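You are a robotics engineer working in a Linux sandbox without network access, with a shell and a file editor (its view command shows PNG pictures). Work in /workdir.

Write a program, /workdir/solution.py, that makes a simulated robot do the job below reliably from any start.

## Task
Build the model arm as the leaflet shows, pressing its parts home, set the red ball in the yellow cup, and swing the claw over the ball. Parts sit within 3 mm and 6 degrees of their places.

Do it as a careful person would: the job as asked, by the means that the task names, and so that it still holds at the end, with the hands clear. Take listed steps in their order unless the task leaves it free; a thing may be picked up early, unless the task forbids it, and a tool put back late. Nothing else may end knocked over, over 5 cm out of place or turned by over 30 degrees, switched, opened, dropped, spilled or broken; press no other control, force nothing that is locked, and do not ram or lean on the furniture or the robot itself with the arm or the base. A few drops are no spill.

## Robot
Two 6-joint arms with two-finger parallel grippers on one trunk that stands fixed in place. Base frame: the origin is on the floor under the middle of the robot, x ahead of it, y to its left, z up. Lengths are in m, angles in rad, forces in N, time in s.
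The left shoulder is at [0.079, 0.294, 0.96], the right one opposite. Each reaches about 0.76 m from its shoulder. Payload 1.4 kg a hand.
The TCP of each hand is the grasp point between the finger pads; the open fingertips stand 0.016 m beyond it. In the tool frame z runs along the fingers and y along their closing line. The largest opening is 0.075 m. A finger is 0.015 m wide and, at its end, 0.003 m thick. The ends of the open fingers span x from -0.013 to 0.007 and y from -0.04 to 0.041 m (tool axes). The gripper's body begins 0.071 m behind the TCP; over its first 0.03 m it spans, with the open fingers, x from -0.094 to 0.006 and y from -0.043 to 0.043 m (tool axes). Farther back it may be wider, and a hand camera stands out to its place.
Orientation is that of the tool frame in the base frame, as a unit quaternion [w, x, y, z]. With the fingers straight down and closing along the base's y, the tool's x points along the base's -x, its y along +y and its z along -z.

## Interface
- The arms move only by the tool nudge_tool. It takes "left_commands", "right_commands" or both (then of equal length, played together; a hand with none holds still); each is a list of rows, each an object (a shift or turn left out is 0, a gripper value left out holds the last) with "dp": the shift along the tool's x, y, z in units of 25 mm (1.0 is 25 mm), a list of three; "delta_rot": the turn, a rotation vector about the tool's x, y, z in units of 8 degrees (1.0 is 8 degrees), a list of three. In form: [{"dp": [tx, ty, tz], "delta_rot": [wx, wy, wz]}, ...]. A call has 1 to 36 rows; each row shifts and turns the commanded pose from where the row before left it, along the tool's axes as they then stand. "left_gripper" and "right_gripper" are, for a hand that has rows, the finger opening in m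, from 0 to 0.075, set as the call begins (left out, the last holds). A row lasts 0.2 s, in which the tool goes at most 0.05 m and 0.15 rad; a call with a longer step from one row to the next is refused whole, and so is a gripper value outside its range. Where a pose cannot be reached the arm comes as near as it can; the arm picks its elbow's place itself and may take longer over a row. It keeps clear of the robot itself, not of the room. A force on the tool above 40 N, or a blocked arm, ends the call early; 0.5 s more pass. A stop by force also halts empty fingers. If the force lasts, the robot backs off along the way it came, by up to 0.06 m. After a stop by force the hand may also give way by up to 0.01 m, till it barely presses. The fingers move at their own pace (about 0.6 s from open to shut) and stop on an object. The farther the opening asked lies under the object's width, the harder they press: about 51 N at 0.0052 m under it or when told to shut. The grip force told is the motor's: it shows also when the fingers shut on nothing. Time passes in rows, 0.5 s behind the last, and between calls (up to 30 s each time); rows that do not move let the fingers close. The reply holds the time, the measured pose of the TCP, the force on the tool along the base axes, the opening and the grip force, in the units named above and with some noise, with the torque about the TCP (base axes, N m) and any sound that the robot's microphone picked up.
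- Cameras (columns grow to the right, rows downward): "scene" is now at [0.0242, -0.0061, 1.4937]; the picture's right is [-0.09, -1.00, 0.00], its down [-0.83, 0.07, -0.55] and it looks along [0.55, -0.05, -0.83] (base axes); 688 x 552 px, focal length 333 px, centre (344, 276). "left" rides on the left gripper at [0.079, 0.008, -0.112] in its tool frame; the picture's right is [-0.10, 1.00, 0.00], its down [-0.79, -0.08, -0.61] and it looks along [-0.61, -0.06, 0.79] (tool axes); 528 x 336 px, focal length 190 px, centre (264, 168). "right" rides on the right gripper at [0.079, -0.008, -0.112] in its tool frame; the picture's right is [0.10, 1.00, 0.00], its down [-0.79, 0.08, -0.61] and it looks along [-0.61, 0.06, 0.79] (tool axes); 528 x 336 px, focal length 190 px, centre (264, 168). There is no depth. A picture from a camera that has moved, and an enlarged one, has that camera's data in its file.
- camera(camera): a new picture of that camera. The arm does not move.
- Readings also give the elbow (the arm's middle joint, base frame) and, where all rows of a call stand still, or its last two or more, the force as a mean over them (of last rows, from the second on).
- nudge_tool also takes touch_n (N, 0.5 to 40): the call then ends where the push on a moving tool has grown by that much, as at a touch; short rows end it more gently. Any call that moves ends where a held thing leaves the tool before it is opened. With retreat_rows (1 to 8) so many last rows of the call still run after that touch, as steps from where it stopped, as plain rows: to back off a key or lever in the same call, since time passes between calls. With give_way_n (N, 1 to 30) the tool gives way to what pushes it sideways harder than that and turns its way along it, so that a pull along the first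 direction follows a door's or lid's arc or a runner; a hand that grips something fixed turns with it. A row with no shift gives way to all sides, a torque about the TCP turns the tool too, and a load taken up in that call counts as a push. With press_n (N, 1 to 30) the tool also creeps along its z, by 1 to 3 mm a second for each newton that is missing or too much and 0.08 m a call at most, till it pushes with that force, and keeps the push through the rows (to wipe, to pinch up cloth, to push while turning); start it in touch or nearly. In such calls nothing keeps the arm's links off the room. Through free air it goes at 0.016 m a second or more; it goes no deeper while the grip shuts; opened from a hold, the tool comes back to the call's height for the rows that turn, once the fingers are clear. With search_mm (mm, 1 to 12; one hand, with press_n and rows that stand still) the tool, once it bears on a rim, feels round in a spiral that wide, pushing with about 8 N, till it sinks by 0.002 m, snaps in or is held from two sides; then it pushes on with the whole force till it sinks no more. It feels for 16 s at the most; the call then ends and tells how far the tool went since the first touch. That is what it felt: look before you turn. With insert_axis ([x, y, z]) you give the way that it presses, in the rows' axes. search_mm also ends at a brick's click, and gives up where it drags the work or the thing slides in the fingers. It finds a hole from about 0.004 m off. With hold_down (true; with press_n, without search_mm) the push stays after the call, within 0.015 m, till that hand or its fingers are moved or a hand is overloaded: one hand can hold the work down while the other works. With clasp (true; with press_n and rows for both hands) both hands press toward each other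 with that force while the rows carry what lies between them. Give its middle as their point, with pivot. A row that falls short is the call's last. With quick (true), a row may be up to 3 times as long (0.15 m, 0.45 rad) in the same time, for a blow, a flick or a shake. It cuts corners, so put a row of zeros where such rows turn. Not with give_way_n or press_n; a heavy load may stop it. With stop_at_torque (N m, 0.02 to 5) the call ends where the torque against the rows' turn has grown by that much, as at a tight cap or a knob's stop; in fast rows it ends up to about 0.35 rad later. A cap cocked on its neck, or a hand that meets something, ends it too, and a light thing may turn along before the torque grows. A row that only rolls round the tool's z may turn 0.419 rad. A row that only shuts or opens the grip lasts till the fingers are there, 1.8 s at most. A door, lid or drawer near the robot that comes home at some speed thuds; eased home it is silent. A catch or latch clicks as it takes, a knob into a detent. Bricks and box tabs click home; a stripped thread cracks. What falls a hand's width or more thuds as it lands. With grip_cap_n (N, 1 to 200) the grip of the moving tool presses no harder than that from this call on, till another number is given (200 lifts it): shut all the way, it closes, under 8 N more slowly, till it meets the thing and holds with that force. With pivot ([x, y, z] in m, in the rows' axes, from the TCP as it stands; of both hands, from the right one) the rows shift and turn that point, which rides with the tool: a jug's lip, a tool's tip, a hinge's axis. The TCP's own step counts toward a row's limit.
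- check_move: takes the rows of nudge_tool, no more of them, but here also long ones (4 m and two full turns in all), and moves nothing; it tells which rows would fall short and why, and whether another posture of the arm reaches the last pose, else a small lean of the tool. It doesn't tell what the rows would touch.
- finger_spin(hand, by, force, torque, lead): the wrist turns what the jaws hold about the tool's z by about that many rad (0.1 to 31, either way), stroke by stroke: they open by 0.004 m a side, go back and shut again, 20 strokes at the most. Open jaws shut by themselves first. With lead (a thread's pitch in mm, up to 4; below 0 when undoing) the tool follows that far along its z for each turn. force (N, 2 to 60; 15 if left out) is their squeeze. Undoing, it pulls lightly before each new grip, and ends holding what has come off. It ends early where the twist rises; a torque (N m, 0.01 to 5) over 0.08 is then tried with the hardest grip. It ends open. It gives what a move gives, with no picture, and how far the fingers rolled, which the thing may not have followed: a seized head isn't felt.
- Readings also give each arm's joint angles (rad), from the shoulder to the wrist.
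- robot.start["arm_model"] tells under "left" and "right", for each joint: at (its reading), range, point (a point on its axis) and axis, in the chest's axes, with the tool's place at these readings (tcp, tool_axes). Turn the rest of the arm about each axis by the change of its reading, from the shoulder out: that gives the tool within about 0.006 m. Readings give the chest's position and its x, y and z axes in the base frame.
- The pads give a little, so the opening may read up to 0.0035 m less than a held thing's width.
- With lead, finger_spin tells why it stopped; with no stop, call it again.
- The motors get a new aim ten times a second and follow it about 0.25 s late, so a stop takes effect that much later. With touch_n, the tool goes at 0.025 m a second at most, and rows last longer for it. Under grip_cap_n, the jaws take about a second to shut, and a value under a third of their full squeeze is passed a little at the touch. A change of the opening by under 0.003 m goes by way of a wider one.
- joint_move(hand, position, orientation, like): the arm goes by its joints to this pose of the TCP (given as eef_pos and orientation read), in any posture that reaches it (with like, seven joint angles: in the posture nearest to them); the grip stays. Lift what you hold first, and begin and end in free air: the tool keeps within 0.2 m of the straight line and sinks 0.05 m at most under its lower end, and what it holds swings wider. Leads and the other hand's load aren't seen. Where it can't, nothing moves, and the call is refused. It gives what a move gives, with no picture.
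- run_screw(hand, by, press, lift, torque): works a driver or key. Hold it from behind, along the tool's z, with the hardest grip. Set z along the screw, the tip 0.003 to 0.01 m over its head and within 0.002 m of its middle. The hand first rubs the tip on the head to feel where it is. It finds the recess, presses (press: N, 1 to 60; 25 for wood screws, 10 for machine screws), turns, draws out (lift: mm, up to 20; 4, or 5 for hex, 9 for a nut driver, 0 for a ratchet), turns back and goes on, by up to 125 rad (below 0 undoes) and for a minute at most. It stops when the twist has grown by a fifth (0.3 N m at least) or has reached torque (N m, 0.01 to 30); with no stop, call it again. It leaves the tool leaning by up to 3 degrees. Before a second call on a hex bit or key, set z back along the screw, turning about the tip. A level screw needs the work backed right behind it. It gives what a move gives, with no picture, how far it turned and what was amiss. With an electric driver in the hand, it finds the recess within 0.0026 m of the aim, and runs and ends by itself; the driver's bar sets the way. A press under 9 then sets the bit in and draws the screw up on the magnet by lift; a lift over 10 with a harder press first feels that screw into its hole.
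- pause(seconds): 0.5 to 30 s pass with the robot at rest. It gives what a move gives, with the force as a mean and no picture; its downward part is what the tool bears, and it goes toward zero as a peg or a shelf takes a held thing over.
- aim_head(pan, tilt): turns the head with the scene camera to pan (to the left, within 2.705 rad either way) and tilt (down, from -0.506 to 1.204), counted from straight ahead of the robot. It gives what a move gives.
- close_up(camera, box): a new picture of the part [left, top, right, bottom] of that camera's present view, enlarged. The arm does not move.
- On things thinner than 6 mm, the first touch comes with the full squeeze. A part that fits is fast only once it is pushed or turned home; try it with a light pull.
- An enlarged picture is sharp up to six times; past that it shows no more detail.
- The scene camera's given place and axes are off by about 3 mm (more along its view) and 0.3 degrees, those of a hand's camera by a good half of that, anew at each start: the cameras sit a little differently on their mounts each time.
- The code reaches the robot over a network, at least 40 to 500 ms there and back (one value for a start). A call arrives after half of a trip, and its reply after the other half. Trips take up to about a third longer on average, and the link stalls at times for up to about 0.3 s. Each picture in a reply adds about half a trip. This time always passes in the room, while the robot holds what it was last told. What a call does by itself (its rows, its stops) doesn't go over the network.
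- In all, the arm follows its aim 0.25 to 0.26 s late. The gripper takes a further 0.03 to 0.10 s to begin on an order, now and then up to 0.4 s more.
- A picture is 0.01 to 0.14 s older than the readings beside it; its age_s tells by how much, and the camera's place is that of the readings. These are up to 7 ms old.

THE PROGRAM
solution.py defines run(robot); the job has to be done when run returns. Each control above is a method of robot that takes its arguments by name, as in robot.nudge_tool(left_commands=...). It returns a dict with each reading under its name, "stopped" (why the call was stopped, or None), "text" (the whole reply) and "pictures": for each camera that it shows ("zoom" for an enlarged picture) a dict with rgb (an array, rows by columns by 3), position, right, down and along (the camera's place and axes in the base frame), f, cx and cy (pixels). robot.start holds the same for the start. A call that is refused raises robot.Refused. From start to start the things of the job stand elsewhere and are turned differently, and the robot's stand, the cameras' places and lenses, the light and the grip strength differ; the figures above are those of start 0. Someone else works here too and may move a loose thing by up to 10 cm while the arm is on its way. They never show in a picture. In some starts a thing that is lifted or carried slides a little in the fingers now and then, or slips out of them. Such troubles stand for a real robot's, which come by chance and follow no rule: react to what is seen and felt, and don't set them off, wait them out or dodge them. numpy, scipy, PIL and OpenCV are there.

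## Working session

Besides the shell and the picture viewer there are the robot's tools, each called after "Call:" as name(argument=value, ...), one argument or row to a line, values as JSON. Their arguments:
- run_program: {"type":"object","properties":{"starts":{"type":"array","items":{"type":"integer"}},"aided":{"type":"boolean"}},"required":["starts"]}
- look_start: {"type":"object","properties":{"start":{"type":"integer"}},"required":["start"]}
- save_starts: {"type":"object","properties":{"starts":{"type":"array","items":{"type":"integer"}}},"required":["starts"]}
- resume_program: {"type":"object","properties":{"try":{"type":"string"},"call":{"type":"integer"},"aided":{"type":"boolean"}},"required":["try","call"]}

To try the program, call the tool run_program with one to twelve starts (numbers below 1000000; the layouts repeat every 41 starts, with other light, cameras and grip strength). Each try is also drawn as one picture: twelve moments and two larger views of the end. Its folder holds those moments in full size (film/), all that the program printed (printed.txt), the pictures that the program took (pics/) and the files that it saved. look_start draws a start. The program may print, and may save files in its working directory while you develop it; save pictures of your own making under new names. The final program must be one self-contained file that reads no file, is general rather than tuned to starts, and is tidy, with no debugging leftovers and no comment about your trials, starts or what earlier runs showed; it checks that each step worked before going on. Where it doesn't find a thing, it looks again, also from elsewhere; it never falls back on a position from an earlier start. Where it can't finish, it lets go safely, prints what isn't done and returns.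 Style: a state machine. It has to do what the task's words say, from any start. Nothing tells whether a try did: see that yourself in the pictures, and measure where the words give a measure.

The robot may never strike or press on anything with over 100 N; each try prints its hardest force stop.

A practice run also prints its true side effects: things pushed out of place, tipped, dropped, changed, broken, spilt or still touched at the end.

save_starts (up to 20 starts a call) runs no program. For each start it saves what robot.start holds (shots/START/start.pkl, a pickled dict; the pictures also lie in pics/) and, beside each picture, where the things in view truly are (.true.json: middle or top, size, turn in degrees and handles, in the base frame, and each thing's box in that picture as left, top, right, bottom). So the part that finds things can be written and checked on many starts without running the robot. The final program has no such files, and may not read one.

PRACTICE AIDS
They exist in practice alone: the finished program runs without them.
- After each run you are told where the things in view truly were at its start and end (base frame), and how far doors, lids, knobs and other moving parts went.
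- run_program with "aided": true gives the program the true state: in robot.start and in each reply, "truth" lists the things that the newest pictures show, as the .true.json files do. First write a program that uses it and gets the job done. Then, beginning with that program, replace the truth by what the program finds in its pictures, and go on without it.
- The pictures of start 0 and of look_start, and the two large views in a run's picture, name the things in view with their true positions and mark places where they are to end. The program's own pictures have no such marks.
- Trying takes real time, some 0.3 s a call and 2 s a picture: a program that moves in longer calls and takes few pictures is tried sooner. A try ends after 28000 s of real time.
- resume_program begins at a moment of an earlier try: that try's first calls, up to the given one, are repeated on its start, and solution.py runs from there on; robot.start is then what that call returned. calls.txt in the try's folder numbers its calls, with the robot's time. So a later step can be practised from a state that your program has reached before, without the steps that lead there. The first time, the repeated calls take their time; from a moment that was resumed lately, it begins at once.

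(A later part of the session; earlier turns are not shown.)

```bash
cd /workdir; cat src/k_routes.py src/l_job.py
```

```text
# ---------------------------------------------------------------------------------------------
# Routes of a part to its seat: straight there, by a free spot, or from hand to hand
# ---------------------------------------------------------------------------------------------

class State(enum.Enum):
    (BEGIN, SURVEY, EXAMINE, SEARCH, CHOOSE, PICK, STAGE, HAND_OVER, MOUNT, INSPECT, SWING, VERIFY, RECOVER, GIVE_UP,
     DONE) = range(15)


class Route:
    """What is to be done next with a part: the state, the holds that it needs, and the cost of all the way."""

    def __init__(self, cost=np.inf, state=None, *holds, angle=None):
        self.cost, self.state, self.holds, self.angle = cost, state, holds, angle


def cheapest(routes):
    return min(routes, key=lambda route: route.cost, default=Route())


class Router:
    """Plans for one part and one seat. A clasp is a pair of an arm and a grasp."""

    STAGING, PASSING = 3.0, 4.0

    def __init__(self, world, arms, part, step, misgivings, bold=False):
        self.world, self.arms, self.part, self.step, self.misgivings = world, arms, part, step, misgivings
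        self.bold = bold
        self.kind, self.scene = KINDS[part.name], world.scene(without=part)
        self.clasps = list(itertools.product(arms, self.kind.holds))

    def holds(self, clasps, T, manner, rise=12 * MM):
        found = {clasp: best_hold(*clasp, self.kind, T, self.scene, manner, rise) for clasp in clasps}
        return {clasp: hold for clasp, hold in found.items() if hold}

    def price(self, clasp):
        """The cost of a clasp, with that of the troubles that it and its like have had."""
        arm, grasp = clasp
        return grasp.cost + self.misgivings.get(clasp, 0) + self.misgivings.get((arm, grasp.width), 0)

    def mounts(self, clasps):
        """For each clasp that can press the part home, the route that does so."""
        def cost(hold):
            shut = min(map(beside.clearance, gripper(hold.T, hold.grasp.width)[:2]))
            return hold.cost + 2 * squeeze_cost(shut, -2 * MM) + hold.grasp.taken * hold.grasp.cost + 5 * overhung

        seat = self.world.seat(self.step)
        beside = Scene([body for name, body in self.world.model.items() if name != self.step.parent])
        beside = beside.narrowed(seat[2, 3] + 4 * MM)
        overhung = beside.clearance(self.part.at(raised(seat, 0.06))) < 5 * MM
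        holds = self.holds([clasp for clasp in clasps if clasp[1].fits], seat, FITTING[self.bold],
                           self.step.travel + 12 * MM)
        return {clasp: Route(cost(hold), State.MOUNT, hold) for clasp, hold in holds.items() if cost(hold) < np.inf}

    def ground(self):
        """Maps of the desk: the height of what would bear the part, and the distance from things in its way."""
        world = self.world
        plates = [body for body in world.bodies() if body.name in PLATES]
        heights = np.where(world.bare, world.floor, 0.0)
        paint(heights, np.concatenate([rim(plate, 0) for plate in plates]), world.floor)
        for plate in plates:
            paint(heights, rim(plate, 3 * MM), 0.0)
            paint(heights, rim(plate, -4 * MM), plate.T[2, 3] + PLATES[plate.name][1])
        free = np.ones(heights.shape, np.uint8)
        for points, low, high in zip(self.scene.skins, self.scene.low, self.scene.high):
            if low[2] < world.floor + 0.05 and high[2] > world.floor + 9 * MM and norm(high - low) < 0.33:
                paint(free, np.concatenate([points[:, :3] + points[:, 3:] * way for way in (EX, -EX, EY, -EY)]), 0)
        level = cv2.morphologyEx(heights, cv2.MORPH_GRADIENT, np.ones((3, 3))) == 0
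        return heights * level, cv2.distanceTransform(free, cv2.DIST_L2, 3) * CELL

    def spots(self, rests):
        """Poses in which the part would rest on the board, on the base or on bare desk, with a cost for each."""
        heights, room = self.ground()
        board = next((body.T for body in self.world.loose if body.name == "board"), self.world.model["base"].T)
        stride, turn = (3, 10) if self.kind.shape.radius > 0.1 else (5, 20 * len(self.kind.turns))
        grid = DESK_GRID[8:-24:stride, 50:-10:stride].reshape(-1, 2)
        places, costs = [], []
        for rest, yaw in itertools.product(rests, yaw_of(board) + np.arange(0, 360, turn) * DEG):
            feet = skin(self.part.at(flat_pose(0, 0, 0, yaw) @ rest))
            feet = np.unique(np.rint(feet[feet[:, 2] < 0.03, :2] / (2 * CELL)), axis=0) * 2 * CELL
            cells = tuple(np.clip(desk_cells(grid[:, None] + feet), 0, np.array(room.shape) - 1).T)
            low, high, spare = heights[cells].min(0), heights[cells].max(0), room[cells].min(0)
            good = (low > 0) & (high == low) & (spare > 4 * MM)
            places += [flat_pose(*xy, z, yaw) @ rest for xy, z in zip(grid[good], low[good])]
            costs += list(30 * np.abs(low[good] - board[2, 3]) + np.maximum(1 - spare[good] / 0.045, 0))
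        return np.reshape(places, (-1, 4, 4)), np.array(costs)

    def staged(self, firsts, onward):
        """The cheapest route that lays the part down from one clasp and takes it up in another.

        firsts and onward give the cost of the way to and from each clasp.
        """
        def table(costs):
            return np.array([cost + np.min([reach_cost(arm.chain, places @ (turn @ grasp.T))
                                            for turn in self.kind.turns], axis=0)
                             for (arm, grasp), cost in costs.items()])

        def best_at(costs, bounds, T, manner):
            best = Route()
            for bound, clasp in sorted(zip(bounds, costs), key=lambda pair: pair[0])[:8]:
                hold = bound < best.cost - 0.2 and best_hold(*clasp, self.kind, T, self.scene, manner)
                best = cheapest([best, Route(costs[clasp] + hold.cost, None, hold)]) if hold else best
            return best

        if not firsts or not onward:
            return Route()
        places, extra = self.spots(self.kind.rests[:self.kind.steady])
        putting, taking = table(firsts), table(onward)
        bounds = self.STAGING + extra + putting.min(0) + taking.min(0)
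        best, tried = Route(), []
        for index in np.argsort(bounds):
            T = places[index]
            if bounds[index] >= best.cost - 0.3 or len(tried) > (15 if best.state else 80):
                break
            if any(np.abs((T - other) * (0.04, 0.04, 0.04, 1)).max() < 0.026 for other in tried) \
                    or self.scene.clearance(self.part.at(raised(T, 10 * MM))) < (4 if self.bold else 8) * MM:
                continue
            tried.append(T)
            take = best_at(onward, taking[:, index], T, TAKING[False])
            put = best_at(firsts, putting[:, index], T, LAYING[self.bold]) if take.holds else take
            best = cheapest([best, Route(self.STAGING + extra[index] + put.cost + take.cost, State.STAGE, *put.holds)])
        return best

    def anywhere(self, firsts):
        """The route that only puts the part down, however it then comes to lie."""
        (arm, grasp), = firsts
        rests = [self.kind.shape.resting(grasp.T[:3, :3] @ rot(EY * tilt * DEG) @ -EZ) for tilt in (0, -25, 25)]
        rests = [raised(rest, max(2 * MM - apply(rest @ grasp.T, 18 * MM * EZ)[2], 0)) for rest in rests]
        places, costs = self.spots(rests + self.kind.rests[:self.kind.steady])
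        costs += reach_cost(arm.chain, places @ grasp.T) + 100 * (places @ np.r_[self.kind.shape.middle, 1])[:, 2]
        for T in places[np.argsort(costs)[:3000:10]]:
            hold = (self.scene.clearance(self.part.at(raised(T, 20 * MM))) > 19 * MM
                    and best_hold(arm, grasp, self.kind, T, self.scene, LAYING[True]))
            if hold:
                return Route(hold.cost, State.STAGE, hold)
        return Route()

    def meetings(self):
        """Poses of the part in the air between the arms."""
        ahead = np.mean([body.T[0, 3] for body in self.world.bodies() if body.name in PLATES])
        turns = Rotation.random(1200, random_state=0).as_matrix()
        return np.array([pose((ahead - back, side, self.world.floor + height), turn)
                         for back, side, height in ((0.04, 0.0, 0.13), (0.05, 0.07, 0.16), (0.08, 0.0, 0.22))
                         for turn in turns])

    def get_along(self, giving, taking):
        """The cost of two grippers passing each other on one part."""
        key = (giving, taking)
        if key not in self.kind.pairs:
            part = [self.part.at(np.eye(4))]
            gapes = [grasp.width + 2 * spare for grasp, spare in zip(key, PASSING_GAPS)]
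            least = np.inf
            for mover, other in ((1, 0), (0, 1)):
                there = Scene(gripper(key[other].T, key[other].width))
                for back in (0, 0.02, 0.05):
                    T = backed(key[mover].T, back)
                    if least > 3 * MM:
                        least = min(least, there.hand_clearance(T, gapes[mover]))
                    if least > 3 * MM and not giving.taken and Scene(part).hand_clearance(T, gapes[mover]) < 1 * MM:
                        least = 0
            self.kind.pairs[key] = squeeze_cost(least / 3, 1 * MM)
        return self.kind.pairs[key]

    def passes(self, clasps, onward):
        """For each clasp, the cheapest route that hands the part to the other arm."""
        def arms_clear(give, take):
            postures = [hold.arm.chain.solve(hold.T)[0] for hold in (give, take)]
            giver = Scene(give.arm.bodies(postures[0], give.gape))
            return (min(giver.arm_clearance(take.arm.chain, postures[1]), giver.hand_clearance(take.T, take.gape) * 5,
                        self.scene.clearance(self.part.at(give.part)) - 10 * MM,
                        *(self.scene.hand_clearance(hold.T, hold.gape) for hold in (give, take)),
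                        *(self.scene.arm_clearance(hold.arm.chain, q) for hold, q in zip((give, take), postures)))
                    > 12 * MM)

        def in_air(arm, grasp):
            return reach_cost(arm.chain, places @ grasp.T, least=0.02 if grasp.taken else 0.12) \
                + np.where(arm.chain.solve(backed(places @ grasp.T, 0.06))[1] > 0.03, 0, np.inf)

        places = self.meetings()
        taking = {clasp: cost + in_air(*clasp) for clasp, cost in onward.items()}
        routes = {}
        for giver, grasp in clasps:
            takers = [clasp for clasp in taking if clasp[0] is not giver]
            giving, best = takers and in_air(giver, grasp), Route()
            for clasp in sorted(takers, key=lambda clasp: (giving + taking[clasp]).min()):
                costs = self.PASSING + giving + taking[clasp]
                costs += self.get_along(grasp, clasp[1]) if costs.min() < best.cost - 0.3 else np.inf
                for index in np.argsort(costs)[:12]:
                    if costs[index] >= best.cost:
                        break
                    holds = [Hold(arm, each, places[index], places[index] @ each.T, gape=each.width + 2 * spare)
                             for (arm, each), spare in zip(((giver, grasp), clasp), PASSING_GAPS)]
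                    best = Route(costs[index], State.HAND_OVER, *holds) if arms_clear(*holds) else best
            if best.state:
                routes[giver, grasp] = best
        return routes

    def costs_of(self, routes):
        return {clasp: route.cost + self.price(clasp) for clasp, route in routes.items() if not clasp[1].taken}

    def from_above(self):
        """The clasps that suit the part when it has been laid down."""
        return [clasp for clasp in self.clasps
                if any((rest @ clasp[1].T)[2, 2] < -0.75 for rest in self.kind.rests[:self.kind.steady])]

    def onward(self, firsts):
        """The cheapest route from any of some clasps, each with the cost of getting it."""
        def joined(routes):
            return [Route(firsts[clasp] + route.cost, route.state, *route.holds)
                    for clasp, route in routes.items() if clasp in firsts]

        mounts = self.mounts(firsts)
        best = cheapest(joined(mounts))
        floor = min(firsts.values(), default=np.inf)
        if best.cost > floor + self.STAGING + 1:
            mounts = self.costs_of({**mounts, **self.mounts(clasp for clasp in self.clasps if clasp not in firsts)})
            best = cheapest([best, self.staged(firsts, mounts)])
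            if best.cost > floor + self.PASSING + 5 and mounts:
                best = cheapest([best] + joined(self.passes(firsts, mounts)))
            if best.cost > floor + self.STAGING + self.PASSING + 6 and mounts:
                best = cheapest([best, self.staged(firsts, self.costs_of(self.passes(self.from_above(), mounts)))])
        return best

    def aside(self, firsts):
        """The route that lays the part where it can best be fetched when its turn comes."""
        mounts = self.costs_of(self.mounts(self.clasps))
        costs = {clasp: 15 + self.price(clasp) for clasp in self.from_above()}
        if self.part.name == "jaw":
            costs.update(self.costs_of(self.passes(costs, mounts)))
        return self.staged(firsts, {**costs, **mounts})

    def picks(self):
        """For each clasp that can take the part where it lies, the hold."""
        return self.holds(self.clasps, self.part.T, TAKING[self.bold])

    def from_rest(self, picks, plan):
        """The route that begins with picking the part up."""
        best = plan({clasp: hold.cost + self.price(clasp) for clasp, hold in picks.items()})
        if not best.state:
            return best
        return Route(best.cost, State.PICK, picks[best.holds[0].arm, best.holds[0].grasp])

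    def from_hand(self, arm, plan):
        """The route of the part as it really lies in the fingers.

        A grasp that has failed is rather changed, and a part that does not show in the hand is just put down.
        """
        doubt = 7 * self.misgivings.get((arm, arm.grasp), 0) ** 2
        firsts = {(arm, Grasp(inverse(arm.grip), arm.grasp.width, doubt, arm.grasp.fits, taken=True)): 0.0}
        route = plan(firsts) if arm.sees_load() else Route()
        if not route.state and arm.sees_load():
            self.bold = True
            route = plan(firsts)
        if route.cost < 30:
            return route
        down = self.anywhere(firsts)
        return down if down.state else route


SWINGS = np.array([54, 42, 31, 20]) * DEG


def ease_of_pick(world, arms, part):
    """The cost of the easiest way to take a part where it lies, with the claw swung wherever that helps."""
    kind, best = KINDS[part.name], np.inf
    worlds = [world] + [world.imagined(swing=angle) for angle in SWINGS[-2:] if "boom" in world.model]
    for bold, scene in itertools.product((False, True), [each.scene(without=part) for each in worlds]):
        for arm, grasp in sorted(itertools.product(arms, kind.holds), key=lambda clasp: clasp[1].cost):
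            price = grasp.cost + 3 * bold
            hold = price < best - 1 and best_hold(arm, grasp, kind, part.T, scene, TAKING[bold])
            best = min(best, price + hold.cost) if hold else best
    return best


def swing_route(world, arms, target, misgivings):
    """The push on the boom that brings it nearest to an angle."""
    kind, best = KINDS["boom"], Route()
    angles = np.linspace(world.swing(), target, int(abs(target - world.swing()) / (10 * DEG)) + 2)
    worlds = [world.imagined(swing=angle) for angle in angles]
    scenes = [each.scene(without=each.model["boom"]) for each in worlds]
    for arm, grasp in sorted(itertools.product(arms, BOOM_PUSHES), key=lambda clasp: clasp[1].cost):
        price = grasp.cost + misgivings.get((arm, grasp), 0) + misgivings.get((arm, grasp.width), 0)
        holds = (best_hold(arm, grasp, kind, each.model["boom"].T, scene, FITTING[False])
                 for each, scene in zip(worlds, scenes))
        holds = list(itertools.takewhile(bool, holds)) if price < best.cost else []
        if len(holds) > 1:
            holds[0].gape = min(hold.gape for hold in holds)
            cost = price + max(hold.cost for hold in holds) + 2 * (len(angles) - len(holds))
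            best = cheapest([best, Route(cost, State.SWING, holds[0], angle=angles[len(holds) - 1])])
    return best


def fetching(world, arms, misgivings, bold):
    """The part for the next step that is easiest to bring there, and its route.

    The route is a swing of the claw if that makes it much easier; the claw stays well away from the cup.
    """
    def easiest(world):
        routers = [Router(world, arms, part, step, misgivings, bold) for part in world.loose if part.name == step.kind]
        return min(((router.part, router.from_rest(router.picks(), router.onward)) for router in routers),
                   key=lambda pair: pair[1].cost)

    step = world.to_do()[0]
    part, route = easiest(world)
    if "boom" in world.model and route.cost > 4:
        costs = {angle: easiest(world.imagined(swing=angle))[1].cost + abs(angle - world.swing())
                 for angle in SWINGS if abs(angle - world.swing()) > 6 * DEG}
        for angle in sorted(costs, key=costs.get):
            swing = swing_route(world, arms, angle, misgivings) if costs[angle] < route.cost - 1.2 else Route()
            if swing.angle == angle or (swing.state and not route.state):
                return part, Route(costs[angle], swing.state, *swing.holds, angle=swing.angle)
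    return part, route


def next_route(world, arms, misgivings):
    """The part to be moved next, and its route."""
    steps = world.to_do()

    def early(part):
        """A part that the next step would bury is first laid aside."""
        index = max(i for i, step in enumerate(steps) if step.kind == part.name)
        return Router(world.imagined(steps[:index]), arms, part, steps[index], misgivings)

    for arm in arms:
        if arm.load:
            router = Router(world, arms, arm.load, steps[0], misgivings)
            if arm.load.name == steps[0].kind:
                return arm.load, router.from_hand(arm, router.onward)
            router = early(arm.load)
            return arm.load, router.from_hand(arm, router.aside)
    after = world.imagined(steps[:1])
    for part in world.loose:
        if KINDS[part.name].holds and part.name != steps[0].kind:
            later = ease_of_pick(after, arms, part) if norm(part.middle - world.seat(steps[0])[:3, 3]) < 0.3 else 0
            if later > 4 and later > ease_of_pick(world, arms, part) + 2:
                router = early(part)
                for bold in (False, True):
                    picks = Router(world, arms, part, steps[0], misgivings, bold).picks()
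                    route = router.from_rest(picks, router.aside)
                    if route.state:
                        return part, route
    part, route = fetching(world, arms, misgivings, False)
    if route.cost > 16:
        bolder = fetching(world, arms, misgivings, True)
        return bolder if bolder[1].cost < route.cost - 4 else (part, route)
    return part, route
# ---------------------------------------------------------------------------------------------
# The job, as a state machine
# ---------------------------------------------------------------------------------------------

class Job:
    """Each state is a method that does its work and gives the next state."""

    MOST_TROUBLES, MOST_MOVES = 8, 24

    def __init__(self, robot):
        self.robot, self.world = robot, World()
        self.hands = [Hand(robot, side, self.world) for side in ("left", "right")]
        for hand, partner in zip(self.hands, self.hands[::-1]):
            hand.partner = partner
        self.part, self.route, self.step = None, None, None
        self.misgivings, self.troubles, self.moves, self.searches, self.sought = {}, 0, 0, 0, []

    def run(self):
        state = State.BEGIN
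        while state is not State.DONE:
            try:
                state = getattr(self, state.name.lower())()
            except (Trouble, self.robot.Refused) as trouble:
                print(f"Trouble: {trouble}.")
                self.troubles += 1
                state = State.RECOVER if self.troubles <= self.MOST_TROUBLES else State.GIVE_UP

    def hand_for(self, hold):
        hold.arm.partner.park()
        return hold.arm

    def look_at_desk(self):
        for hand in self.hands:
            hand.park()
        view = View(self.robot.camera(camera="scene")["pictures"]["scene"])
        views = [View(self.robot.close_up(camera="scene", box=box.tolist())["pictures"]["zoom"])
                 for box in tiles(view, DESK, self.world.floor)]
        Finder(views, self.world, DESK).survey()

    def missing_parts(self):
        return [name for name in self.world.missing() if KINDS[name].holds]

    def begin(self):
        for hand in self.hands:
            hand.jump(PARKED)
            hand.parked = True
        self.robot.aim_head(pan=-0.04, tilt=0.98)
        return State.SURVEY

    def survey(self):
        self.look_at_desk()
        if self.part in self.world.loose and self.part.middle[2] < self.world.floor + 0.055:
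            return State.EXAMINE
        return State.SEARCH if set(self.missing_parts()) - set(self.sought) else State.CHOOSE

    def look_over(self, spot, reach):
        hand = min((hand for hand in self.hands if not hand.load), key=lambda hand: norm(hand.chain.points[0] - spot))
        hand.look_over(np.r_[spot[:2], self.world.floor], (1.2, -1.2, 0.0)[self.searches % 3], reach)

    def examine(self):
        """Forget how the part that gave trouble was taken to lie, and find it anew from close by."""
        part, self.part = self.part, None
        self.world.loose.remove(part)
        for _ in range(2):
            if part.name in self.missing_parts():
                self.look_over(part.middle, 0.09)
                self.searches += 1
        if part.name not in self.missing_parts():
            return State.CHOOSE
        self.world.refuted.append(part.middle)
        return State.SURVEY

    def search(self):
        """Look for missing parts with the hands: over the board, over the base and beyond their ends."""
        plates, self.sought = [body.middle for body in self.world.bodies() if body.name in PLATES], self.missing_parts()
        middle, along = np.mean(plates, axis=0), unit(plates[0] - plates[-1] + 1e-6 * EY)
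        for way_along in (0.06, 0.28, -0.16, -0.38, 0.5):
            if self.missing_parts():
                self.look_over(middle + way_along * along, 0.17)
        self.searches += 1
        return State.CHOOSE

    def choose(self):
        world, self.moves, self.part = self.world, self.moves + 1, None
        if self.moves > self.MOST_MOVES:
            return State.GIVE_UP
        if not world.to_do():
            self.route = swing_route(world, self.hands, 0.0, self.misgivings)
            return State.SWING if abs(world.swing()) > SWING_SLACK else State.VERIFY
        self.step = world.to_do()[0]
        if not any(body.name == self.step.kind for body in world.loose + world.carried):
            self.sought, world.refuted, world.least_score = [], [], 0.4
            raise Trouble(f"the {self.step.name} is not to be found")
        self.part, self.route = next_route(world, self.hands, self.misgivings)
        if not self.route.state:
            raise Trouble(f"there is no way to bring the {self.step.name} to its place")
        return self.route.state

    def pick(self):
        self.hand_for(*self.route.holds).pick(self.part, *self.route.holds)
        return State.CHOOSE

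    def stage(self):
        self.hand_for(*self.route.holds).lay_down(*self.route.holds)
        return State.CHOOSE

    def hand_over(self):
        give, take = self.route.holds
        self.hand_for(give).partner.take_over(give, take)
        return State.CHOOSE

    def mount(self):
        self.hand_for(*self.route.holds).fit_part(self.step, *self.route.holds)
        return State.INSPECT

    def inspect(self):
        self.route.holds[0].arm.inspect(self.step)
        print(f"The {self.step.name} is in place.")
        self.misgivings, self.troubles, self.moves, self.world.least_score = {}, 0, 0, 0.5
        return State.CHOOSE

    def swing(self):
        if not self.route.state:
            raise Trouble("there is no way to swing the claw")
        self.hand_for(self.route.holds[0]).push_boom(self.route.holds[0], self.route.angle)
        return State.CHOOSE

    def verify(self):
        """With the hands clear, see from the head that all is in place and that the claw is over the ball."""
        self.look_at_desk()
        if self.world.to_do() or abs(self.world.swing()) > 2 * SWING_SLACK:
            return State.CHOOSE
        print(f"The model is built, and the claw stands {abs(self.world.swing()) / DEG:.1f} degrees off the cup.")
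        for name in self.world.unseen:
            print(f"Not confirmed: the {name} does not show on its seat.")
        return State.DONE

    def recover(self):
        for hold in self.route.holds if self.route else ():
            grasp = hold.arm.grasp if hold.grasp.taken else hold.grasp
            for key in ((hold.arm, grasp), (hold.arm, grasp.width)):
                self.misgivings[key] = self.misgivings.get(key, 0) + 1.0
        self.route = None
        for hand in self.hands:
            hand.withdraw()
        return State.SURVEY

    def give_up(self):
        """Put down what is held, draw the hands back and tell what is left."""
        for hand in self.hands:
            with contextlib.suppress(Trouble, self.robot.Refused):
                hand.withdraw()
            for looking in (True, False, False):
                with contextlib.suppress(Trouble, self.robot.Refused):
                    if hand.load:
                        router = Router(self.world, self.hands, hand.load, self.step, {})
                        for hold in router.from_hand(hand, router.anywhere).holds:
                            hand.lay_down(hold, looking)
            with contextlib.suppress(Trouble, self.robot.Refused):
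                hand.park()
        print("Not done: " + ", ".join([step.name for step in self.world.to_do()] + ["swinging the claw"]) + ".")
        return State.DONE


def run(robot):
    Job(robot).run()
```

```bash
cd /workdir; cat src/i_plan.py src/g_world.py
```

```text
# ---------------------------------------------------------------------------------------------
# Planning: clearance, grasps and ways through the air
# ---------------------------------------------------------------------------------------------

class Scene:
    """Obstacles above a floor: convex solids, each with its planes, its skin and its bounding box.

    Distances are told only up to far.
    """

    def __init__(self, bodies, floor=-np.inf, far=0.04):
        self.floor, self.far, self.planes, self.skins, boxes = floor, far, [], [], []
        for body, solid in ((body, solid) for body in bodies for solid in body.shape.solids):
            normals, corners = solid["normals"] @ body.T[:3, :3].T, apply(body.T, solid["corners"])
            self.planes.append(np.column_stack([normals, solid["offsets"] + normals @ body.T[:3, 3]]))
            self.skins.append(np.column_stack([apply(body.T, solid["skin"][:, :3]), solid["skin"][:, 3]]))
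            boxes.append([corners.min(0) - solid["fillet"], corners.max(0) + solid["fillet"]])
        self.low, self.high = np.array(boxes).reshape(-1, 2, 3).swapaxes(0, 1)

    def narrowed(self, level=-np.inf):
        """The scene for close work, with only what stands out over a level."""
        scene = copy.copy(self)
        scene.far, scene.floor = 12 * MM, self.floor if level < self.floor else -np.inf
        scene.high = np.where(self.high[:, 2:] > level, self.high, -np.inf)
        return scene

    def near(self, points, radius):
        """The solids near some points, and the box in which they count."""
        low, high = points.min(0) - radius - self.far, points.max(0) + radius + self.far
        return np.flatnonzero(((self.low < high) & (self.high > low)).all(1)), low, high

    def distance(self, points, radii, near=None):
        """Least distance of some small spheres from the obstacles."""
        near = self.near(points, radii.max())[0] if near is None else near
        bottoms = points[:, 2] - radii
        least = min(self.far, bottoms.min() - self.floor)
        if len(near):
            planes, some = [self.planes[i] for i in near], bottoms <= self.high[near, 2].max() + self.far
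            firsts, planes = np.cumsum([0] + list(map(len, planes[:-1]))), np.concatenate(planes)
            heights = np.maximum.reduceat(points[some] @ planes[:, :3].T - planes[:, 3], firsts, axis=1)
            least = (heights - radii[some, None]).min(initial=least)
        return least

    def clearance(self, body):
        points, radii = skin(body), body.shape.skin[:, 3]
        near, low, high = self.near(points, radii.max())
        least = self.distance(points, radii, near)
        if len(near):
            theirs = np.concatenate([self.skins[i] for i in near])
            theirs = theirs[((theirs[:, :3] + theirs[:, 3:] > low) & (theirs[:, :3] - theirs[:, 3:] < high)).all(1)]
            least = (body.shape.distance(apply(inverse(body.T), theirs[:, :3])) - theirs[:, 3]).min(initial=least)
        return least

    def leaves_room(self, body, slack):
        cores = apply(body.T, [solid["middle"] for solid in body.shape.solids])
        return self.distance(cores, np.zeros(len(cores))) > 0 and self.clearance(body) > -slack

    def hand_clearance(self, T, opening, hopeless=-np.inf):
        """Clearance of a gripper, with more allowed for the parts far from its fingertips."""
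        least = np.inf
        for body, allowance in zip(gripper(T, opening), (0, 0, 4 * MM, 5 * MM)):
            if least > hopeless:
                least = min(least, self.clearance(body) - allowance)
        return least

    def arm_clearance(self, chain, q):
        spine = chain.spine(q)
        return self.distance(spine, np.full(len(spine), LIMB.ball))


def backed(T, distance):
    """The tool drawn back along its fingers."""
    T = T.copy()
    T[..., :3, 3] -= distance * T[..., :3, 2]
    return T


def raised(T, height):
    T = T.copy()
    T[..., 2, 3] += height
    return T


def outer(T, share=1.0):
    """The pose from which a grasp is approached."""
    return raised(backed(T, share * 0.03), share * 0.02)


def reach_cost(chain, poses, rise=12 * MM, least=0.06):
    """Cost of working at each pose, by the room that the joints have left there and above."""
    q, room = chain.solve(np.array([poses, raised(poses, rise), outer(poses)]))
    room = room.min(0)
    cost = 3 * np.maximum(1 - room / 0.3, 0) ** 2 + 0.1 * np.abs(q[0, ..., 5]) + 1.5 * (1 + poses[..., 2, 2]) ** 2
    return np.where(room > least, cost, np.inf)


def squeeze_cost(clearance, least=1 * MM):
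    return np.inf if clearance < least else 4 * max(1 - clearance / (7 * MM), 0) ** 2


class Hold:
    """A grasp of a part that is at a pose, with the tool's pose T and what it costs an arm there."""

    def __init__(self, arm, grasp, part, T, cost=0.0, gape=None):
        self.arm, self.grasp, self.part, self.T, self.cost, self.gape = arm, grasp, part, T, cost, gape

    def check(self, scene, itself, gaps, least):
        """Add the cost of passing the obstacles, for the best of the gaps beside the part."""
        T, best = raised(self.T, 2.5 * MM), np.inf
        whole, beside = scene.narrowed(), scene.narrowed(itself.low[:, 2].min() + 4 * MM)
        for spare, price in gaps:
            if price >= best:
                break
            gape = min(self.grasp.width + 2 * spare, 0.075)
            price += 0.5 * squeeze_cost(whole.hand_clearance(T, gape, least), least)
            cost = 0.0
            for share in (0, 0.4, 1.0):
                if price + cost < best:
                    cost = max(cost, squeeze_cost(beside.hand_clearance(outer(T, share), gape, least), least))
            if price + cost < best and itself.hand_clearance(self.T, gape, least) > least:
                best, self.gape = price + cost, gape
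        if best < np.inf and scene.arm_clearance(self.arm.chain, self.arm.chain.solve(self.T)[0]) < least:
            best = np.inf
        self.cost += best


class Manner:
    """How a part may be held: the gaps beside it, and the leans and swivels of the tool, each with a cost.

    A tool that is askew squares the part to its pads as it shuts, and lets it settle as it opens.
    Only a narrow part swivels between the pads; a wide one jams. A bold manner does with less margin.
    """

    def __init__(self, gaps, leans=(0,), swivels=(0,), bold=False):
        self.gaps, self.bold = [(spare * MM, cost) for spare, cost in gaps], bold
        self.askew = [(rot(EX * lean * DEG), rot(EZ * swivel * DEG), abs(lean) / 8 + abs(swivel) / 10)
                      for lean, swivel in itertools.product(leans, swivels)]


GAPS = [(9, 0.0), (5, 0.4), (3, 1.0)]
TAKING = {False: Manner([(9, 0.0), (5, 0.8)], (0, -12, 12), (0, -20, 20)),
          True: Manner(GAPS, (0, -12, 12, -22, 22), (0, -12, 12, -24, 24, -34, 34), True)}
LAYING = {bold: Manner(GAPS, (0, -14, 14), bold=bold) for bold in (False, True)}
FITTING = {bold: Manner(GAPS, bold=bold) for bold in (False, True)}
PASSING_GAPS = (6 * MM, 9 * MM)


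def lowest(shape, T):
    return (apply(T, shape.skin[:, :3])[:, 2] - shape.skin[:, 3]).min()


def best_hold(arm, grasp, kind, T, scene, manner, rise=12 * MM):
    """The best way to have a part at T in a grasp, or None."""
    if (T @ grasp.T)[2, 2] > -0.2 and len(kind.turns) == 1:
        return None
    askew = manner.askew if len(kind.turns) == 1 and kind.shape.radius < 0.08 else manner.askew[:1]
    askew = [each for each in askew if grasp.width < 32 * MM or each[1][0, 0] == 1]
    ways = [(T @ turn, *each) for turn in kind.turns for each in askew]
    tools = np.array([part @ grasp.T for part, *_ in ways])
    for tool, (_, lean, swivel, _) in zip(tools, ways):
        tip = apply(tool, 10 * MM * EZ)
        tool[:3, :3] = swivel @ tool[:3, :3] @ lean
        tool[:3, 3] = tip - 10 * MM * tool[:3, 2]
    least_room, least_gap = (0.02, -1.5 * MM) if grasp.taken or manner.bold else (0.06, 1 * MM)
    costs = reach_cost(arm.chain, tools, rise, least_room) + [each[-1] for each in ways]
    costs[tools[:, 2, 2] > -0.4] = np.inf
    best, itself = None, None
    for index in np.argsort(costs):
        if costs[index] >= (best.cost - 0.2 if best else np.inf):
            break
        itself = itself or Scene([Body("", kind.shape, T)], far=7 * MM)
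        part, tool = ways[index][0], tools[index]
        if manner is LAYING[manner.bold]:
            tool = raised(tool, lowest(kind.shape, part) - lowest(kind.shape, tool @ inverse(grasp.T)))
        hold = Hold(arm, grasp, part, tool, costs[index])
        hold.check(scene, itself, manner.gaps, least_gap)
        if hold.cost < (best.cost if best else np.inf):
            best = hold
    return best


def eased(corners, stride=0.085):
    """Joint angles along a chain of straight legs, with a gentle start and end."""
    corners = np.array(corners)
    lengths = np.abs(np.diff(corners, axis=0) * (1, 1, 1, 0.7, 0.7, 0.65)).max(1) + 1e-9
    marks = np.r_[0, np.cumsum(lengths)]
    count = int(marks[-1] / stride) + 3
    pace = np.minimum(np.minimum(np.arange(count), np.arange(count)[::-1]) + 1, 3.0)
    stops = np.cumsum(pace) / pace.sum() * marks[-1]
    return np.array([np.interp(stops, marks, corners[:, joint]) for joint in range(6)]).T


def way(arm, goal, scene):
    """A path of joint angles to the goal on which the arm and its load keep clear of the scene."""
    def clearance(q):
        T = arm.chain.forward(q)
        least = min(scene.hand_clearance(T, arm.opening), scene.arm_clearance(arm.chain, q), arm.chain.off_deck(T))
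        return min(least, scene.clearance(arm.load.at(T @ arm.grip))) if arm.load else least

    def lifted(q, by):
        return np.clip(q + by, arm.chain.limits[:, 0] + 0.08, arm.chain.limits[:, 1] - 0.08)

    lifts = np.array([(0, 0, 0, 0, 0, 0), (0, -0.12, 0, 0.06, 0, 0), (0, -0.28, 0.08, 0.1, 0, 0),
                      (0, -0.5, 0.22, 0.15, 0, 0), (0, -0.8, 0.45, 0.15, 0, 0)])
    ends = np.array([arm.q, goal])
    at_ends = np.array([clearance(q) for q in ends]) - 1 * MM
    best = (-np.inf, None)
    for first, second in sorted(itertools.product(range(len(lifts)), repeat=2), key=sum):
        corners = [arm.q, lifted(arm.q, lifts[first]), lifted(goal, lifts[second]), goal]
        samples, worst = eased(corners, 0.05), np.inf
        for q in samples[np.argsort(np.arange(len(samples)) % 5)]:
            wanted = min(0.025, *(at_ends + 0.05 * np.linalg.norm(ends - q, axis=1)))
            worst = min(worst, clearance(q) - wanted)
            if worst <= best[0]:
                break
        if worst > best[0]:
            best = (worst, corners)
        if worst >= 0:
            break
    if best[0] < -0.02:
        raise Trouble(f"there is no free way for the {arm.hand} arm")
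    return eased(best[1])
# ---------------------------------------------------------------------------------------------
# What is known of the desk
# ---------------------------------------------------------------------------------------------

DESK, CELL = (0.24, 0.76, -0.66, 0.44), 4 * MM
DESK_GRID = np.stack(np.meshgrid(np.arange(*DESK[:2], CELL), np.arange(*DESK[2:], CELL), indexing="ij"), -1)
PLATES = {"board": (np.array([0.195, 0.1]), 0.0), "base": (np.array([0.15, 0.08]), 16 * MM)}


def desk_cells(points):
    """Rows and columns of points in a map of the desk."""
    return np.rint((points[..., :2] - DESK_GRID[0, 0]) / CELL).astype(np.int32)


def paint(chart, points, value):
    """Fill the hull of some points in a map of the desk."""
    return cv2.fillConvexPoly(chart, cv2.convexHull(desk_cells(points)[:, ::-1].copy()), value)


def rim(plate, margin):
    """The corners of the board or the base, with a margin."""
    x, y = PLATES[plate.name][0] + margin
    return apply(plate.T, np.c_[rectangle(-x, x, -y, y), np.zeros(4)])


class World:
    """The desk's height, the things that lie loose on it, and the model as far as it is built."""

    def __init__(self):
        self.floor, self.least_score = 0.74, 0.5
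        self.loose, self.carried, self.clutter = [], [], []
        self.model, self.unseen, self.refuted = {}, [], []
        self.bare = np.zeros(DESK_GRID.shape[:2], bool)

    def missing(self):
        """The kinds of the things that are not accounted for, large ones first."""
        names = ["leaflet", "board"] + [step.kind for step in STEPS]
        for body in self.loose + self.carried + list(self.model.values())[2:]:
            names.remove(body.name)
        return sorted(names, key=list(KINDS).index)

    def bodies(self, without=None):
        return [body for body in self.loose + list(self.model.values()) if body is not without]

    def scene(self, without=None, extra=()):
        return Scene(self.bodies(without) + self.clutter + list(extra), self.floor)

    def tower(self):
        """The turntable and all that turns with it."""
        names = ["turntable"]
        for step in STEPS:
            if step.parent in names and step.name in self.model:
                names.append(step.name)
        return [self.model[name] for name in names]

    def swing(self):
        """The angle from the cup to the claw, about the turntable's axis."""
        return yaw_of(inverse(self.model["base"].T) @ self.model["turntable"].T)

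    def turn_tower(self, motion):
        for body in self.tower():
            body.T = motion @ body.T

    def swing_to(self, angle):
        self.turn_tower(twist(np.r_[0, 0, 0, EZ * (angle - self.swing())], self.model["turntable"].T[:3, 3]))

    def move_model(self, motion):
        for body in self.model.values():
            body.T = motion @ body.T

    def seat(self, step):
        return self.model[step.parent].T @ step.seat

    def to_do(self):
        return [step for step in STEPS if step.name not in self.model]

    def imagined(self, steps=(), swing=None):
        """A copy of the world with more parts on the model, or with the claw swung elsewhere."""
        world = copy.copy(self)
        world.model = {name: body.at(body.T) for name, body in self.model.items()}
        for step in steps:
            world.model[step.name] = Body(step.kind, KINDS[step.kind].shape, world.seat(step))
        if swing is not None:
            world.swing_to(swing)
        return world
```

```bash
cd /workdir; cat src/c_parts.py
```

```text
# ---------------------------------------------------------------------------------------------
# The kit. Each part has its origin under the middle of its holes, and x along the boom.
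# ---------------------------------------------------------------------------------------------

FLAT_VIEW = np.array([EY, EZ, EX]).T
JAW_OUTSIDE = [(9, 14.6), (25.6, 8.1), (36.8, -9.6), (36.1, -31.4), (22.7, -50.6)]
JAW_INSIDE = [(9, 2.1), (19.4, -1.9), (26.2, -13.7), (27.4, -29.8), (18.6, -49)]


def motor(hub):
    shape = Shape()
    shape.box(-30, 30, -14, 14, 0, 15.3, "grey", 1.2)
    shape.box(-29, 29, -13.5, 13.5, 14.3, 32, "white", 3.7)
    shape.prism(ring(15, 18, 11.5), -15, 15, hub, 0.3, SIDE_VIEW)
    shape.side_marks([(15, 18)], 15, 3, "dot")
    shape.side_marks([(x, 6.8) for x in (-23, -15, -7)], 14)
    for x in (-11, 11) if hub == "orange" else ():
        shape.peg(x, 0, 32)
    return shape.done()


def controller():
    shape = Shape()
    shape.box(-24, 24, -38, 38, 0, 16.1, "grey", 1.2)
    shape.box(-24, 24, -38, 38, 16.1, 32, "white", 2.8)
    shape.mark(rectangle(-17.8, 17.8, 3.5, 29.7), 32, "grey")
    shape.mark(rectangle(-4.8, 4.8, -13.8, -4.2), 32, "orange")
    shape.mark(rectangle(-4.8, 4.8, -23.8, -18.9), 32, "grey")
    shape.mark([(8.8, -13.8), (16.9, -9), (8.8, -4.2)], 32, "silver")
    shape.mark([(-8.8, -4.2), (-16.9, -9), (-8.8, -13.8)], 32, "silver")
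    return shape.done()


def strut():
    shape = Shape()
    shape.box(-24, 24, -12, 12, 0, 13, "grey", 1)
    shape.box(9, 41, -11, 11, 67.5, 75, "silver", 1)
    shape.prism([(-21.5, 10), (0.3, 10), (36.7, 68), (14.7, 68)], -10, 10, "white", 0, SIDE_VIEW)
    shape.side_marks([(-4.1 + 5.05 * i, 20.2 + 8.1 * i) for i in range(6)], 10)
    shape.peg(17, 0, 75)
    shape.peg(33, 0, 75)
    return shape.done()


def boom():
    shape = Shape()
    shape.box(-66, 122, -10, 10, 0, 16, "white", 0.6)
    shape.box(122, 148, -22, 22, 0, 16, "orange", 0.8)
    shape.side_marks([(x, 8) for x in range(-58, 120, 10) if abs(x) > 13], 10)
    shape.peg(-50, 0, 16, 28)
    shape.peg(8.3, 0, 16)
    shape.peg(32.3, 0, 16)
    for x, y in itertools.product((129.3, 141.3), (-13, 13)):
        shape.peg(x, y, 16, radius=2.25)
    return shape.done()


def cup():
    shape = Shape()
    shape.prism(ring(0, 0, 20, 36), 0, 20, "yellow", 0.5)
    shape.mark(ring(0, 0, 15, 36), 20, "amber")
    return shape.done()


def weight():
    shape = Shape()
    shape.prism(ring(0, 0, 15, 36), 0, 11, "steel", 0.5)
    shape.mark(ring(0, 0, 4, 16), 11, "grey")
    return shape.done()


def jaw():
    shape = Shape()
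    shape.box(-12, 12, -9, 9, 0, 16, "silver", 0.8)
    for x in (-6, 6):
        shape.mark(ring(x, 0, 2.8, 12), 0, "dot", side=-1)
    for i in range(4):
        shape.prism([JAW_OUTSIDE[i], JAW_INSIDE[i], JAW_INSIDE[i + 1], JAW_OUTSIDE[i + 1]], -6, 6,
                    "silver", 0, FLAT_VIEW, (0, 2) if i < 3 else (0,))
    return shape.done()


def sphere(height, radius, colour):
    shape = Shape()
    shape.ball = radius * MM
    shape.solid([(0, 0, height)], unit(np.array([p for p in itertools.product((-1, -0.4, 0, 0.4, 1), repeat=3)
                                                 if np.abs(p).max() == 1])), radius, colour)
    return shape.done()


def base():
    shape = Shape(3)
    shape.hull(list(itertools.product((-140, 140), (-70, 70), (0, 2))), "black")
    shape.box(-150, 150, -80, 80, 2, 16, "slate", 1.5)
    for x, y in itertools.product(range(-140, 141, 10), (-74.5, 74.5)):
        shape.mark(ring(x, y, 2, 8), 16, "black")
    for x, y in ((-119, 24), (-119, -24), (8, -50), (48, -50)):
        shape.peg(x, y, 16)
    shape.peg(115.3, 0, 16, 7.6, 4.8)
    shape.prism(ring(-45, 0, 35.2, 36), 16, 22.5, "black")
    return shape.done()


def turntable():
    shape = Shape()
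    shape.prism(ring(0, 0, 33, 48), -5.3, 0, "silver", 0.6)
    shape.peg(-16, 0, 0)
    shape.peg(16, 0, 0)
    shape.mark([(21, -6.5), (31.4, 0), (21, 6.5)], 0, "orange")
    return shape.done()


def board():
    """The parts board, with its origin on its floor."""
    shape = Shape(4)
    shape.hull(list(itertools.product((-192, 192), (-97, 97), (-5, 0))), "beige")
    for side in (-1, 1):
        shape.prism(rectangle(-188, 188, side * 98.5 - 2, side * 98.5 + 2), -5, 2.7, "beige", 1.5, seams=(1, 3))
        shape.prism(rectangle(side * 193.2 - 2, side * 193.2 + 2, -93, 93), -5, 2.7, "beige", 1.5, seams=(0, 2))
    return with_stand(shape)


def with_stand(shape):
    shape.box(139.2, 164.8, 13.8, 58.2, 0, 53, "beige", 0.6)
    for x, y in itertools.product((146, 158), (23, 49)):
        shape.peg(x, y, 53, radius=2.25)
    return shape.done()


def leaflet():
    """The leaflet, with its origin at the middle of its foot. Only its lowest pictures are matched."""
    shape = Shape(6)
    sheet = rot(EX * 61 * DEG)
    shape.prism(rectangle(-210, 210, 2, 130), -4, 0, "white", 0, sheet, seams=(2,))
    shape.hull(np.array(list(itertools.product((-210, 210), (130, 300), (-4, 0)))) @ sheet.T, "white")
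    shape.mark(rectangle(105.6, 197, 23, 73), 0, "black", sheet)
    for left in (-201.6, 0):
        shape.mark(rectangle(left, left + 100.8, 9, 98), 0, "white", sheet)
    return shape.done()


def finger(*pieces):
    """The finger on the tool's +y side, with its pad in the plane y = 0, as hulls of cross sections."""
    shape = Shape(3)
    for sections in pieces:
        shape.hull([(x, y, z) for z, back, front, thick in sections for x in (back, front) for y in (0, thick)],
                   "black")
    return shape.done()


def blocks(*boxes):
    shape = Shape()
    for box in boxes:
        shape.hull(list(itertools.product(box[:2], box[2:4], box[4:])), "black")
    return shape.done()


FINGER_SECTIONS = [(16, -4, 4.5, 3), (0, -13, 6, 6), (-22, -29, 7, 12), (-45, -55, 7, 20), (-59, -86, 7, 25),
                   (-71, -88, 7, 25)]
FINGER = finger(*zip(FINGER_SECTIONS, FINGER_SECTIONS[1:]))
FINGER_HULL = finger(FINGER_SECTIONS[:2] + FINGER_SECTIONS[-2:])
PALM = blocks((-94, 6, -48, 48, -92, -64), (-88, -14, -31, 31, -135, -92), (-80, -8, -36, 36, -205, -135))
LIMB = sphere(0, 45, "black")
CAMERA = blocks((-14, 80, -12, 12, -130, -116), (66, 100, -22, 22, -138, -104))


def gripper(T, opening, fingers=FINGER_HULL):
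    """The bodies of a gripper; the last one is its camera."""
    return [Body("finger", fingers, T @ pose(EY * opening / 2)),
            Body("finger", fingers, T @ pose(-EY * opening / 2, np.diag([1.0, -1, 1]))),
            Body("palm", PALM, T), Body("camera", CAMERA, T)]


class Grasp:
    """A pose of the tool in a part's frame. One that is already taken needs less margin than a planned one.

    The part is free to be pressed onto its pegs if the grasp fits; it may swivel by play (degrees) as the pads meet it.
    """

    def __init__(self, T, width, cost, fits, taken=False, play=1.0):
        self.T, self.width, self.cost, self.fits, self.taken, self.play = T, width, cost, fits, taken, play

    def pinched(self, shape, slip=0.0):
        """From where to where along the closing line the pads meet a shape, if the tool is off by slip."""
        x, y, z = apply(inverse(self.T), shape.skin[:, :3]).T
        depth, back, front, _ = np.array(FINGER_SECTIONS[::-1]).T * MM
        radius = shape.skin[:, 3]
        met = ((z - radius < depth[-1]) & (np.abs(y) - radius < self.width / 2 + 12 * MM)
               & (x + slip + radius > np.interp(z, depth, back)) & (x + slip - radius < np.interp(z, depth, front)))
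        return np.array([(y - radius)[met].min(initial=0), (y + radius)[met].max(initial=0)])

    def is_sure(self, shape):
        """Tells if the pads meet the shape where they are meant to, and nothing else before."""
        return all(np.abs(self.pinched(shape, slip)).max() < self.width / 2 + 2 * MM for slip in (-2 * MM, 2 * MM))


TILTS = (0, 10, -10, 20, -20, 30, -30, 38, -38, 44, -44, 50, -50, 60, -60)


def grasps(centre, across, width, depth, cost=0.0, down=-EZ, most=50, fits=True, lowest=1.2):
    """Grasps about one closing line, with the fingertips depth (mm) beyond its centre but not under lowest."""
    found = []
    for side, tilt in itertools.product((1, -1), (tilt for tilt in TILTS if abs(tilt) <= most)):
        y = side * unit(np.array(across, float))
        z = rot(y * tilt * DEG) @ down
        x = np.cross(y, z)
        tip = np.array(centre) + z * depth
        tip[2] = max(tip[2], lowest + max(4.5 * x[2], -7 * x[2])) if down[2] == -1 else tip[2]
        place = (tip - 16 * z + x) * MM
        found.append(Grasp(pose(place, np.array([x, y, z]).T), width * MM, cost + (tilt / 35) ** 2, fits))
    return found


def one_sided(found):
    """A round part has no need of the same grasps from its other side."""
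    return found[:len(found) // 2]


def from_below(centre, across, width, depth):
    """Grasps for a part that has fallen on its back."""
    return grasps(centre, across, width, depth, 1.5, EZ, 40, False)


def motor_grasps():
    return (grasps((-4, 0, 17), EY, 27, 12) + grasps((0, 0, 14), EX, 60, 9, 1.0)
            + grasps((-20, 0, 17), EY, 27, 9, 1.0, fits=False) + grasps((15, 0, 18), EY, 30, 9, 1.0)
            + from_below((-8, 0, 8), EY, 28, 7))


def jaw_grasps(shape):
    """By the block or the back of the hook from outside, and across either for a jaw that lies on its side."""
    found = grasps((0, -1, 9.5), EX, 24, 6, most=60, lowest=3)
    for side in (1, -1):
        found += grasps((0, -1, 8), EZ, 16, -3, 1.0, side * EX, 44, False)
    for i in (1, 2, 3):
        outside, inside = (np.c_[[0, 0], edge[i:i + 2]] for edge in (JAW_OUTSIDE, JAW_INSIDE))
        middle = (outside.mean(0) + inside.mean(0)) / 2
        outward = np.cross(EX, unit(outside[1] - outside[0] + inside[1] - inside[0]))
        found += grasps(middle, EX, 12, 6, 2.5, -outward, 50, i == 1) if i < 3 else []
        for side in (1, -1):
            swivels = [grasps(middle, rot(EX * swivel * DEG) @ outward, 12, 6.5 - i, (0.0, 0.3, 1.2)[i - 1],
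                              side * EX, 50, False) for swivel in range(-15, 16, 3)]
            for alike in zip(*swivels):
                grasp = min(alike, key=lambda grasp: np.ptp(grasp.pinched(shape)))
                span = grasp.pinched(shape)
                grasp.T, grasp.width, grasp.play = grasp.T @ pose(EY * span.mean()), np.ptp(span), 5.0
                found += [grasp] if grasp.width < 15 * MM else []
    return found


class Kind:
    """A sort of part: its shape, its grasps, the turns that leave it the same, and the ways it can rest.

    It may be laid down in the first of these ways, as many as steady says.
    """

    def __init__(self, shape, holds=(), turns=1, ups=(EZ,), steady=1):
        self.shape, self.holds, self.steady = shape, [grasp for grasp in holds if grasp.is_sure(shape)], steady
        self.rests = [shape.resting(up) for up in ups]
        self.turns = [flat_pose(0, 0, 0, 2 * np.pi * i / turns) for i in range(turns)]
        self.outlines, self.pairs = {}, {}


FALLEN_MOTOR = [EZ, EY, -EY, (0.25, 0, 1), (-0.25, 0, 1), (0, 0.25, 1), (0, -0.25, 1), -EZ]
LYING_JAW = [(-1, -0.2, 0.01), (1, -0.2, 0.01), (0, -0.84, -0.55), (0, 0.86, 0.51)]
LEANING_JAW = [(side, y, z) for side in (-1, 1) for y, z in ((0.15, 0), (0, 0.4), (0, -0.4), (0.7, 0.3), (-0.6, -0.2))]
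KINDS = {
    "base": Kind(base()), "turntable": Kind(turntable()), "leaflet": Kind(leaflet()), "board": Kind(board()),
    "ball": Kind(sphere(26, 26, "red"), one_sided(grasps((0, 0, 26), EY, 52, 11)), 18),
    "cup": Kind(cup(), one_sided(grasps((0, 0, 11), EY, 40, 8)) + one_sided(from_below((0, 0, 9), EY, 40, 6)),
                18, [EZ, -EZ, EX]),
    "controller": Kind(controller(), grasps((0, 0, 18), EX, 48, 13) + grasps((0, 21, 18), EX, 48, 11, 0.8)
                       + grasps((0, -21, 18), EX, 48, 11, 0.8) + from_below((0, 12, 10), EX, 48, 8),
                       1, [EZ, -EZ, EX, -EX]),
    "boom": Kind(boom(), grasps((0, 0, 9), EY, 20, 6, lowest=3.5) + grasps((45, 0, 9), EY, 20, 6, fits=False)
                 + grasps((95, 0, 9), EY, 20, 6, 0.7, fits=False) + grasps((-32, 0, 9), EY, 20, 6, 1.2, fits=False),
                 1, [EZ, (0.06, 1, 0), (0.06, -1, 0)]),
    "strut": Kind(strut(), grasps((5, 0, 35), EY, 20, 12) + grasps((25, 0, 71), EX, 32, 5, 1.5, fits=False)
                  + grasps((25, 0, 70), EY, 22, 10, 0.5, fits=False), 1, [EZ, EY, -EY]),
    "orange": Kind(motor("orange"), motor_grasps(), 1, FALLEN_MOTOR[:-1]),
    "blue": Kind(motor("blue"), motor_grasps(), 1, FALLEN_MOTOR),
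    "green": Kind(motor("green"), motor_grasps(), 1, FALLEN_MOTOR),
    "weight": Kind(weight(), one_sided(grasps((0, 0, 6), EY, 30, 4.5))
                   + one_sided(grasps((0, 0, 8), EY, 30, 3, 2.0)), 18, [EZ, EX]),
    "jaw": Kind(jaw(), jaw_grasps(jaw()), 1, LYING_JAW + LEANING_JAW, 2),
}
BOOM_PUSHES = [grasp for x in (100, 82) for lean in np.array([0, 18, -18, 32, -32, 44, -44]) * DEG
               for grasp in grasps((x, 0, 8), rot(EX * lean) @ EY, 20 * np.cos(lean) + 16 * abs(np.sin(lean)),
                                   5 + 10 * abs(lean), (lean / 0.6) ** 2, rot(EX * lean) @ -EZ, 44)]
STAND = with_stand(Shape())
STAND_SEATS = [flat_pose(152 * MM, 49 * MM, 53 * MM), flat_pose(152 * MM, 23 * MM, 53 * MM, np.pi)]


class Step:
    """A part's place in the model: the thing that carries it and its pose there (mm, degrees).

    It goes down its pegs by travel, pressed with force at most. Some parts snap home, the others just sit.
    """

    def __init__(self, name, kind, parent, x, y, z, yaw=0, travel=10, force=14.0, snaps=True):
        self.name, self.kind, self.parent, self.force, self.snaps = name, kind, parent, force, snaps
        self.seat, self.travel = flat_pose(x * MM, y * MM, z * MM, yaw * DEG), travel * MM


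TURNTABLE_AXIS = flat_pose(-45 * MM, 0, 27.8 * MM)
STEPS = [
    Step("cup", "cup", "base", 115.3, 0, 16, travel=9),
    Step("blue motor", "blue", "base", 28, -50, 16),
    Step("controller", "controller", "base", -119, 0, 16),
    Step("orange motor", "orange", "turntable", 0, 0, 0),
    Step("strut", "strut", "orange motor", 0, 0, 32),
    Step("boom", "boom", "strut", 25, 0, 75),
    Step("lower counterweight", "weight", "boom", -50, 0, 16.3, travel=27.7, force=4.0, snaps=False),
    Step("upper counterweight", "weight", "boom", -50, 0, 27.4, travel=16.6, force=4.0, snaps=False),
    Step("green motor", "green", "boom", 20.3, 0, 16),
    Step("left jaw", "jaw", "boom", 135.3, 13, 16, force=6.0, snaps=False),
    Step("right jaw", "jaw", "boom", 135.3, -13, 16, 180, force=6.0, snaps=False),
    Step("ball", "ball", "cup", 0, 0, 15.2, travel=5, force=2.0, snaps=False),
]
```

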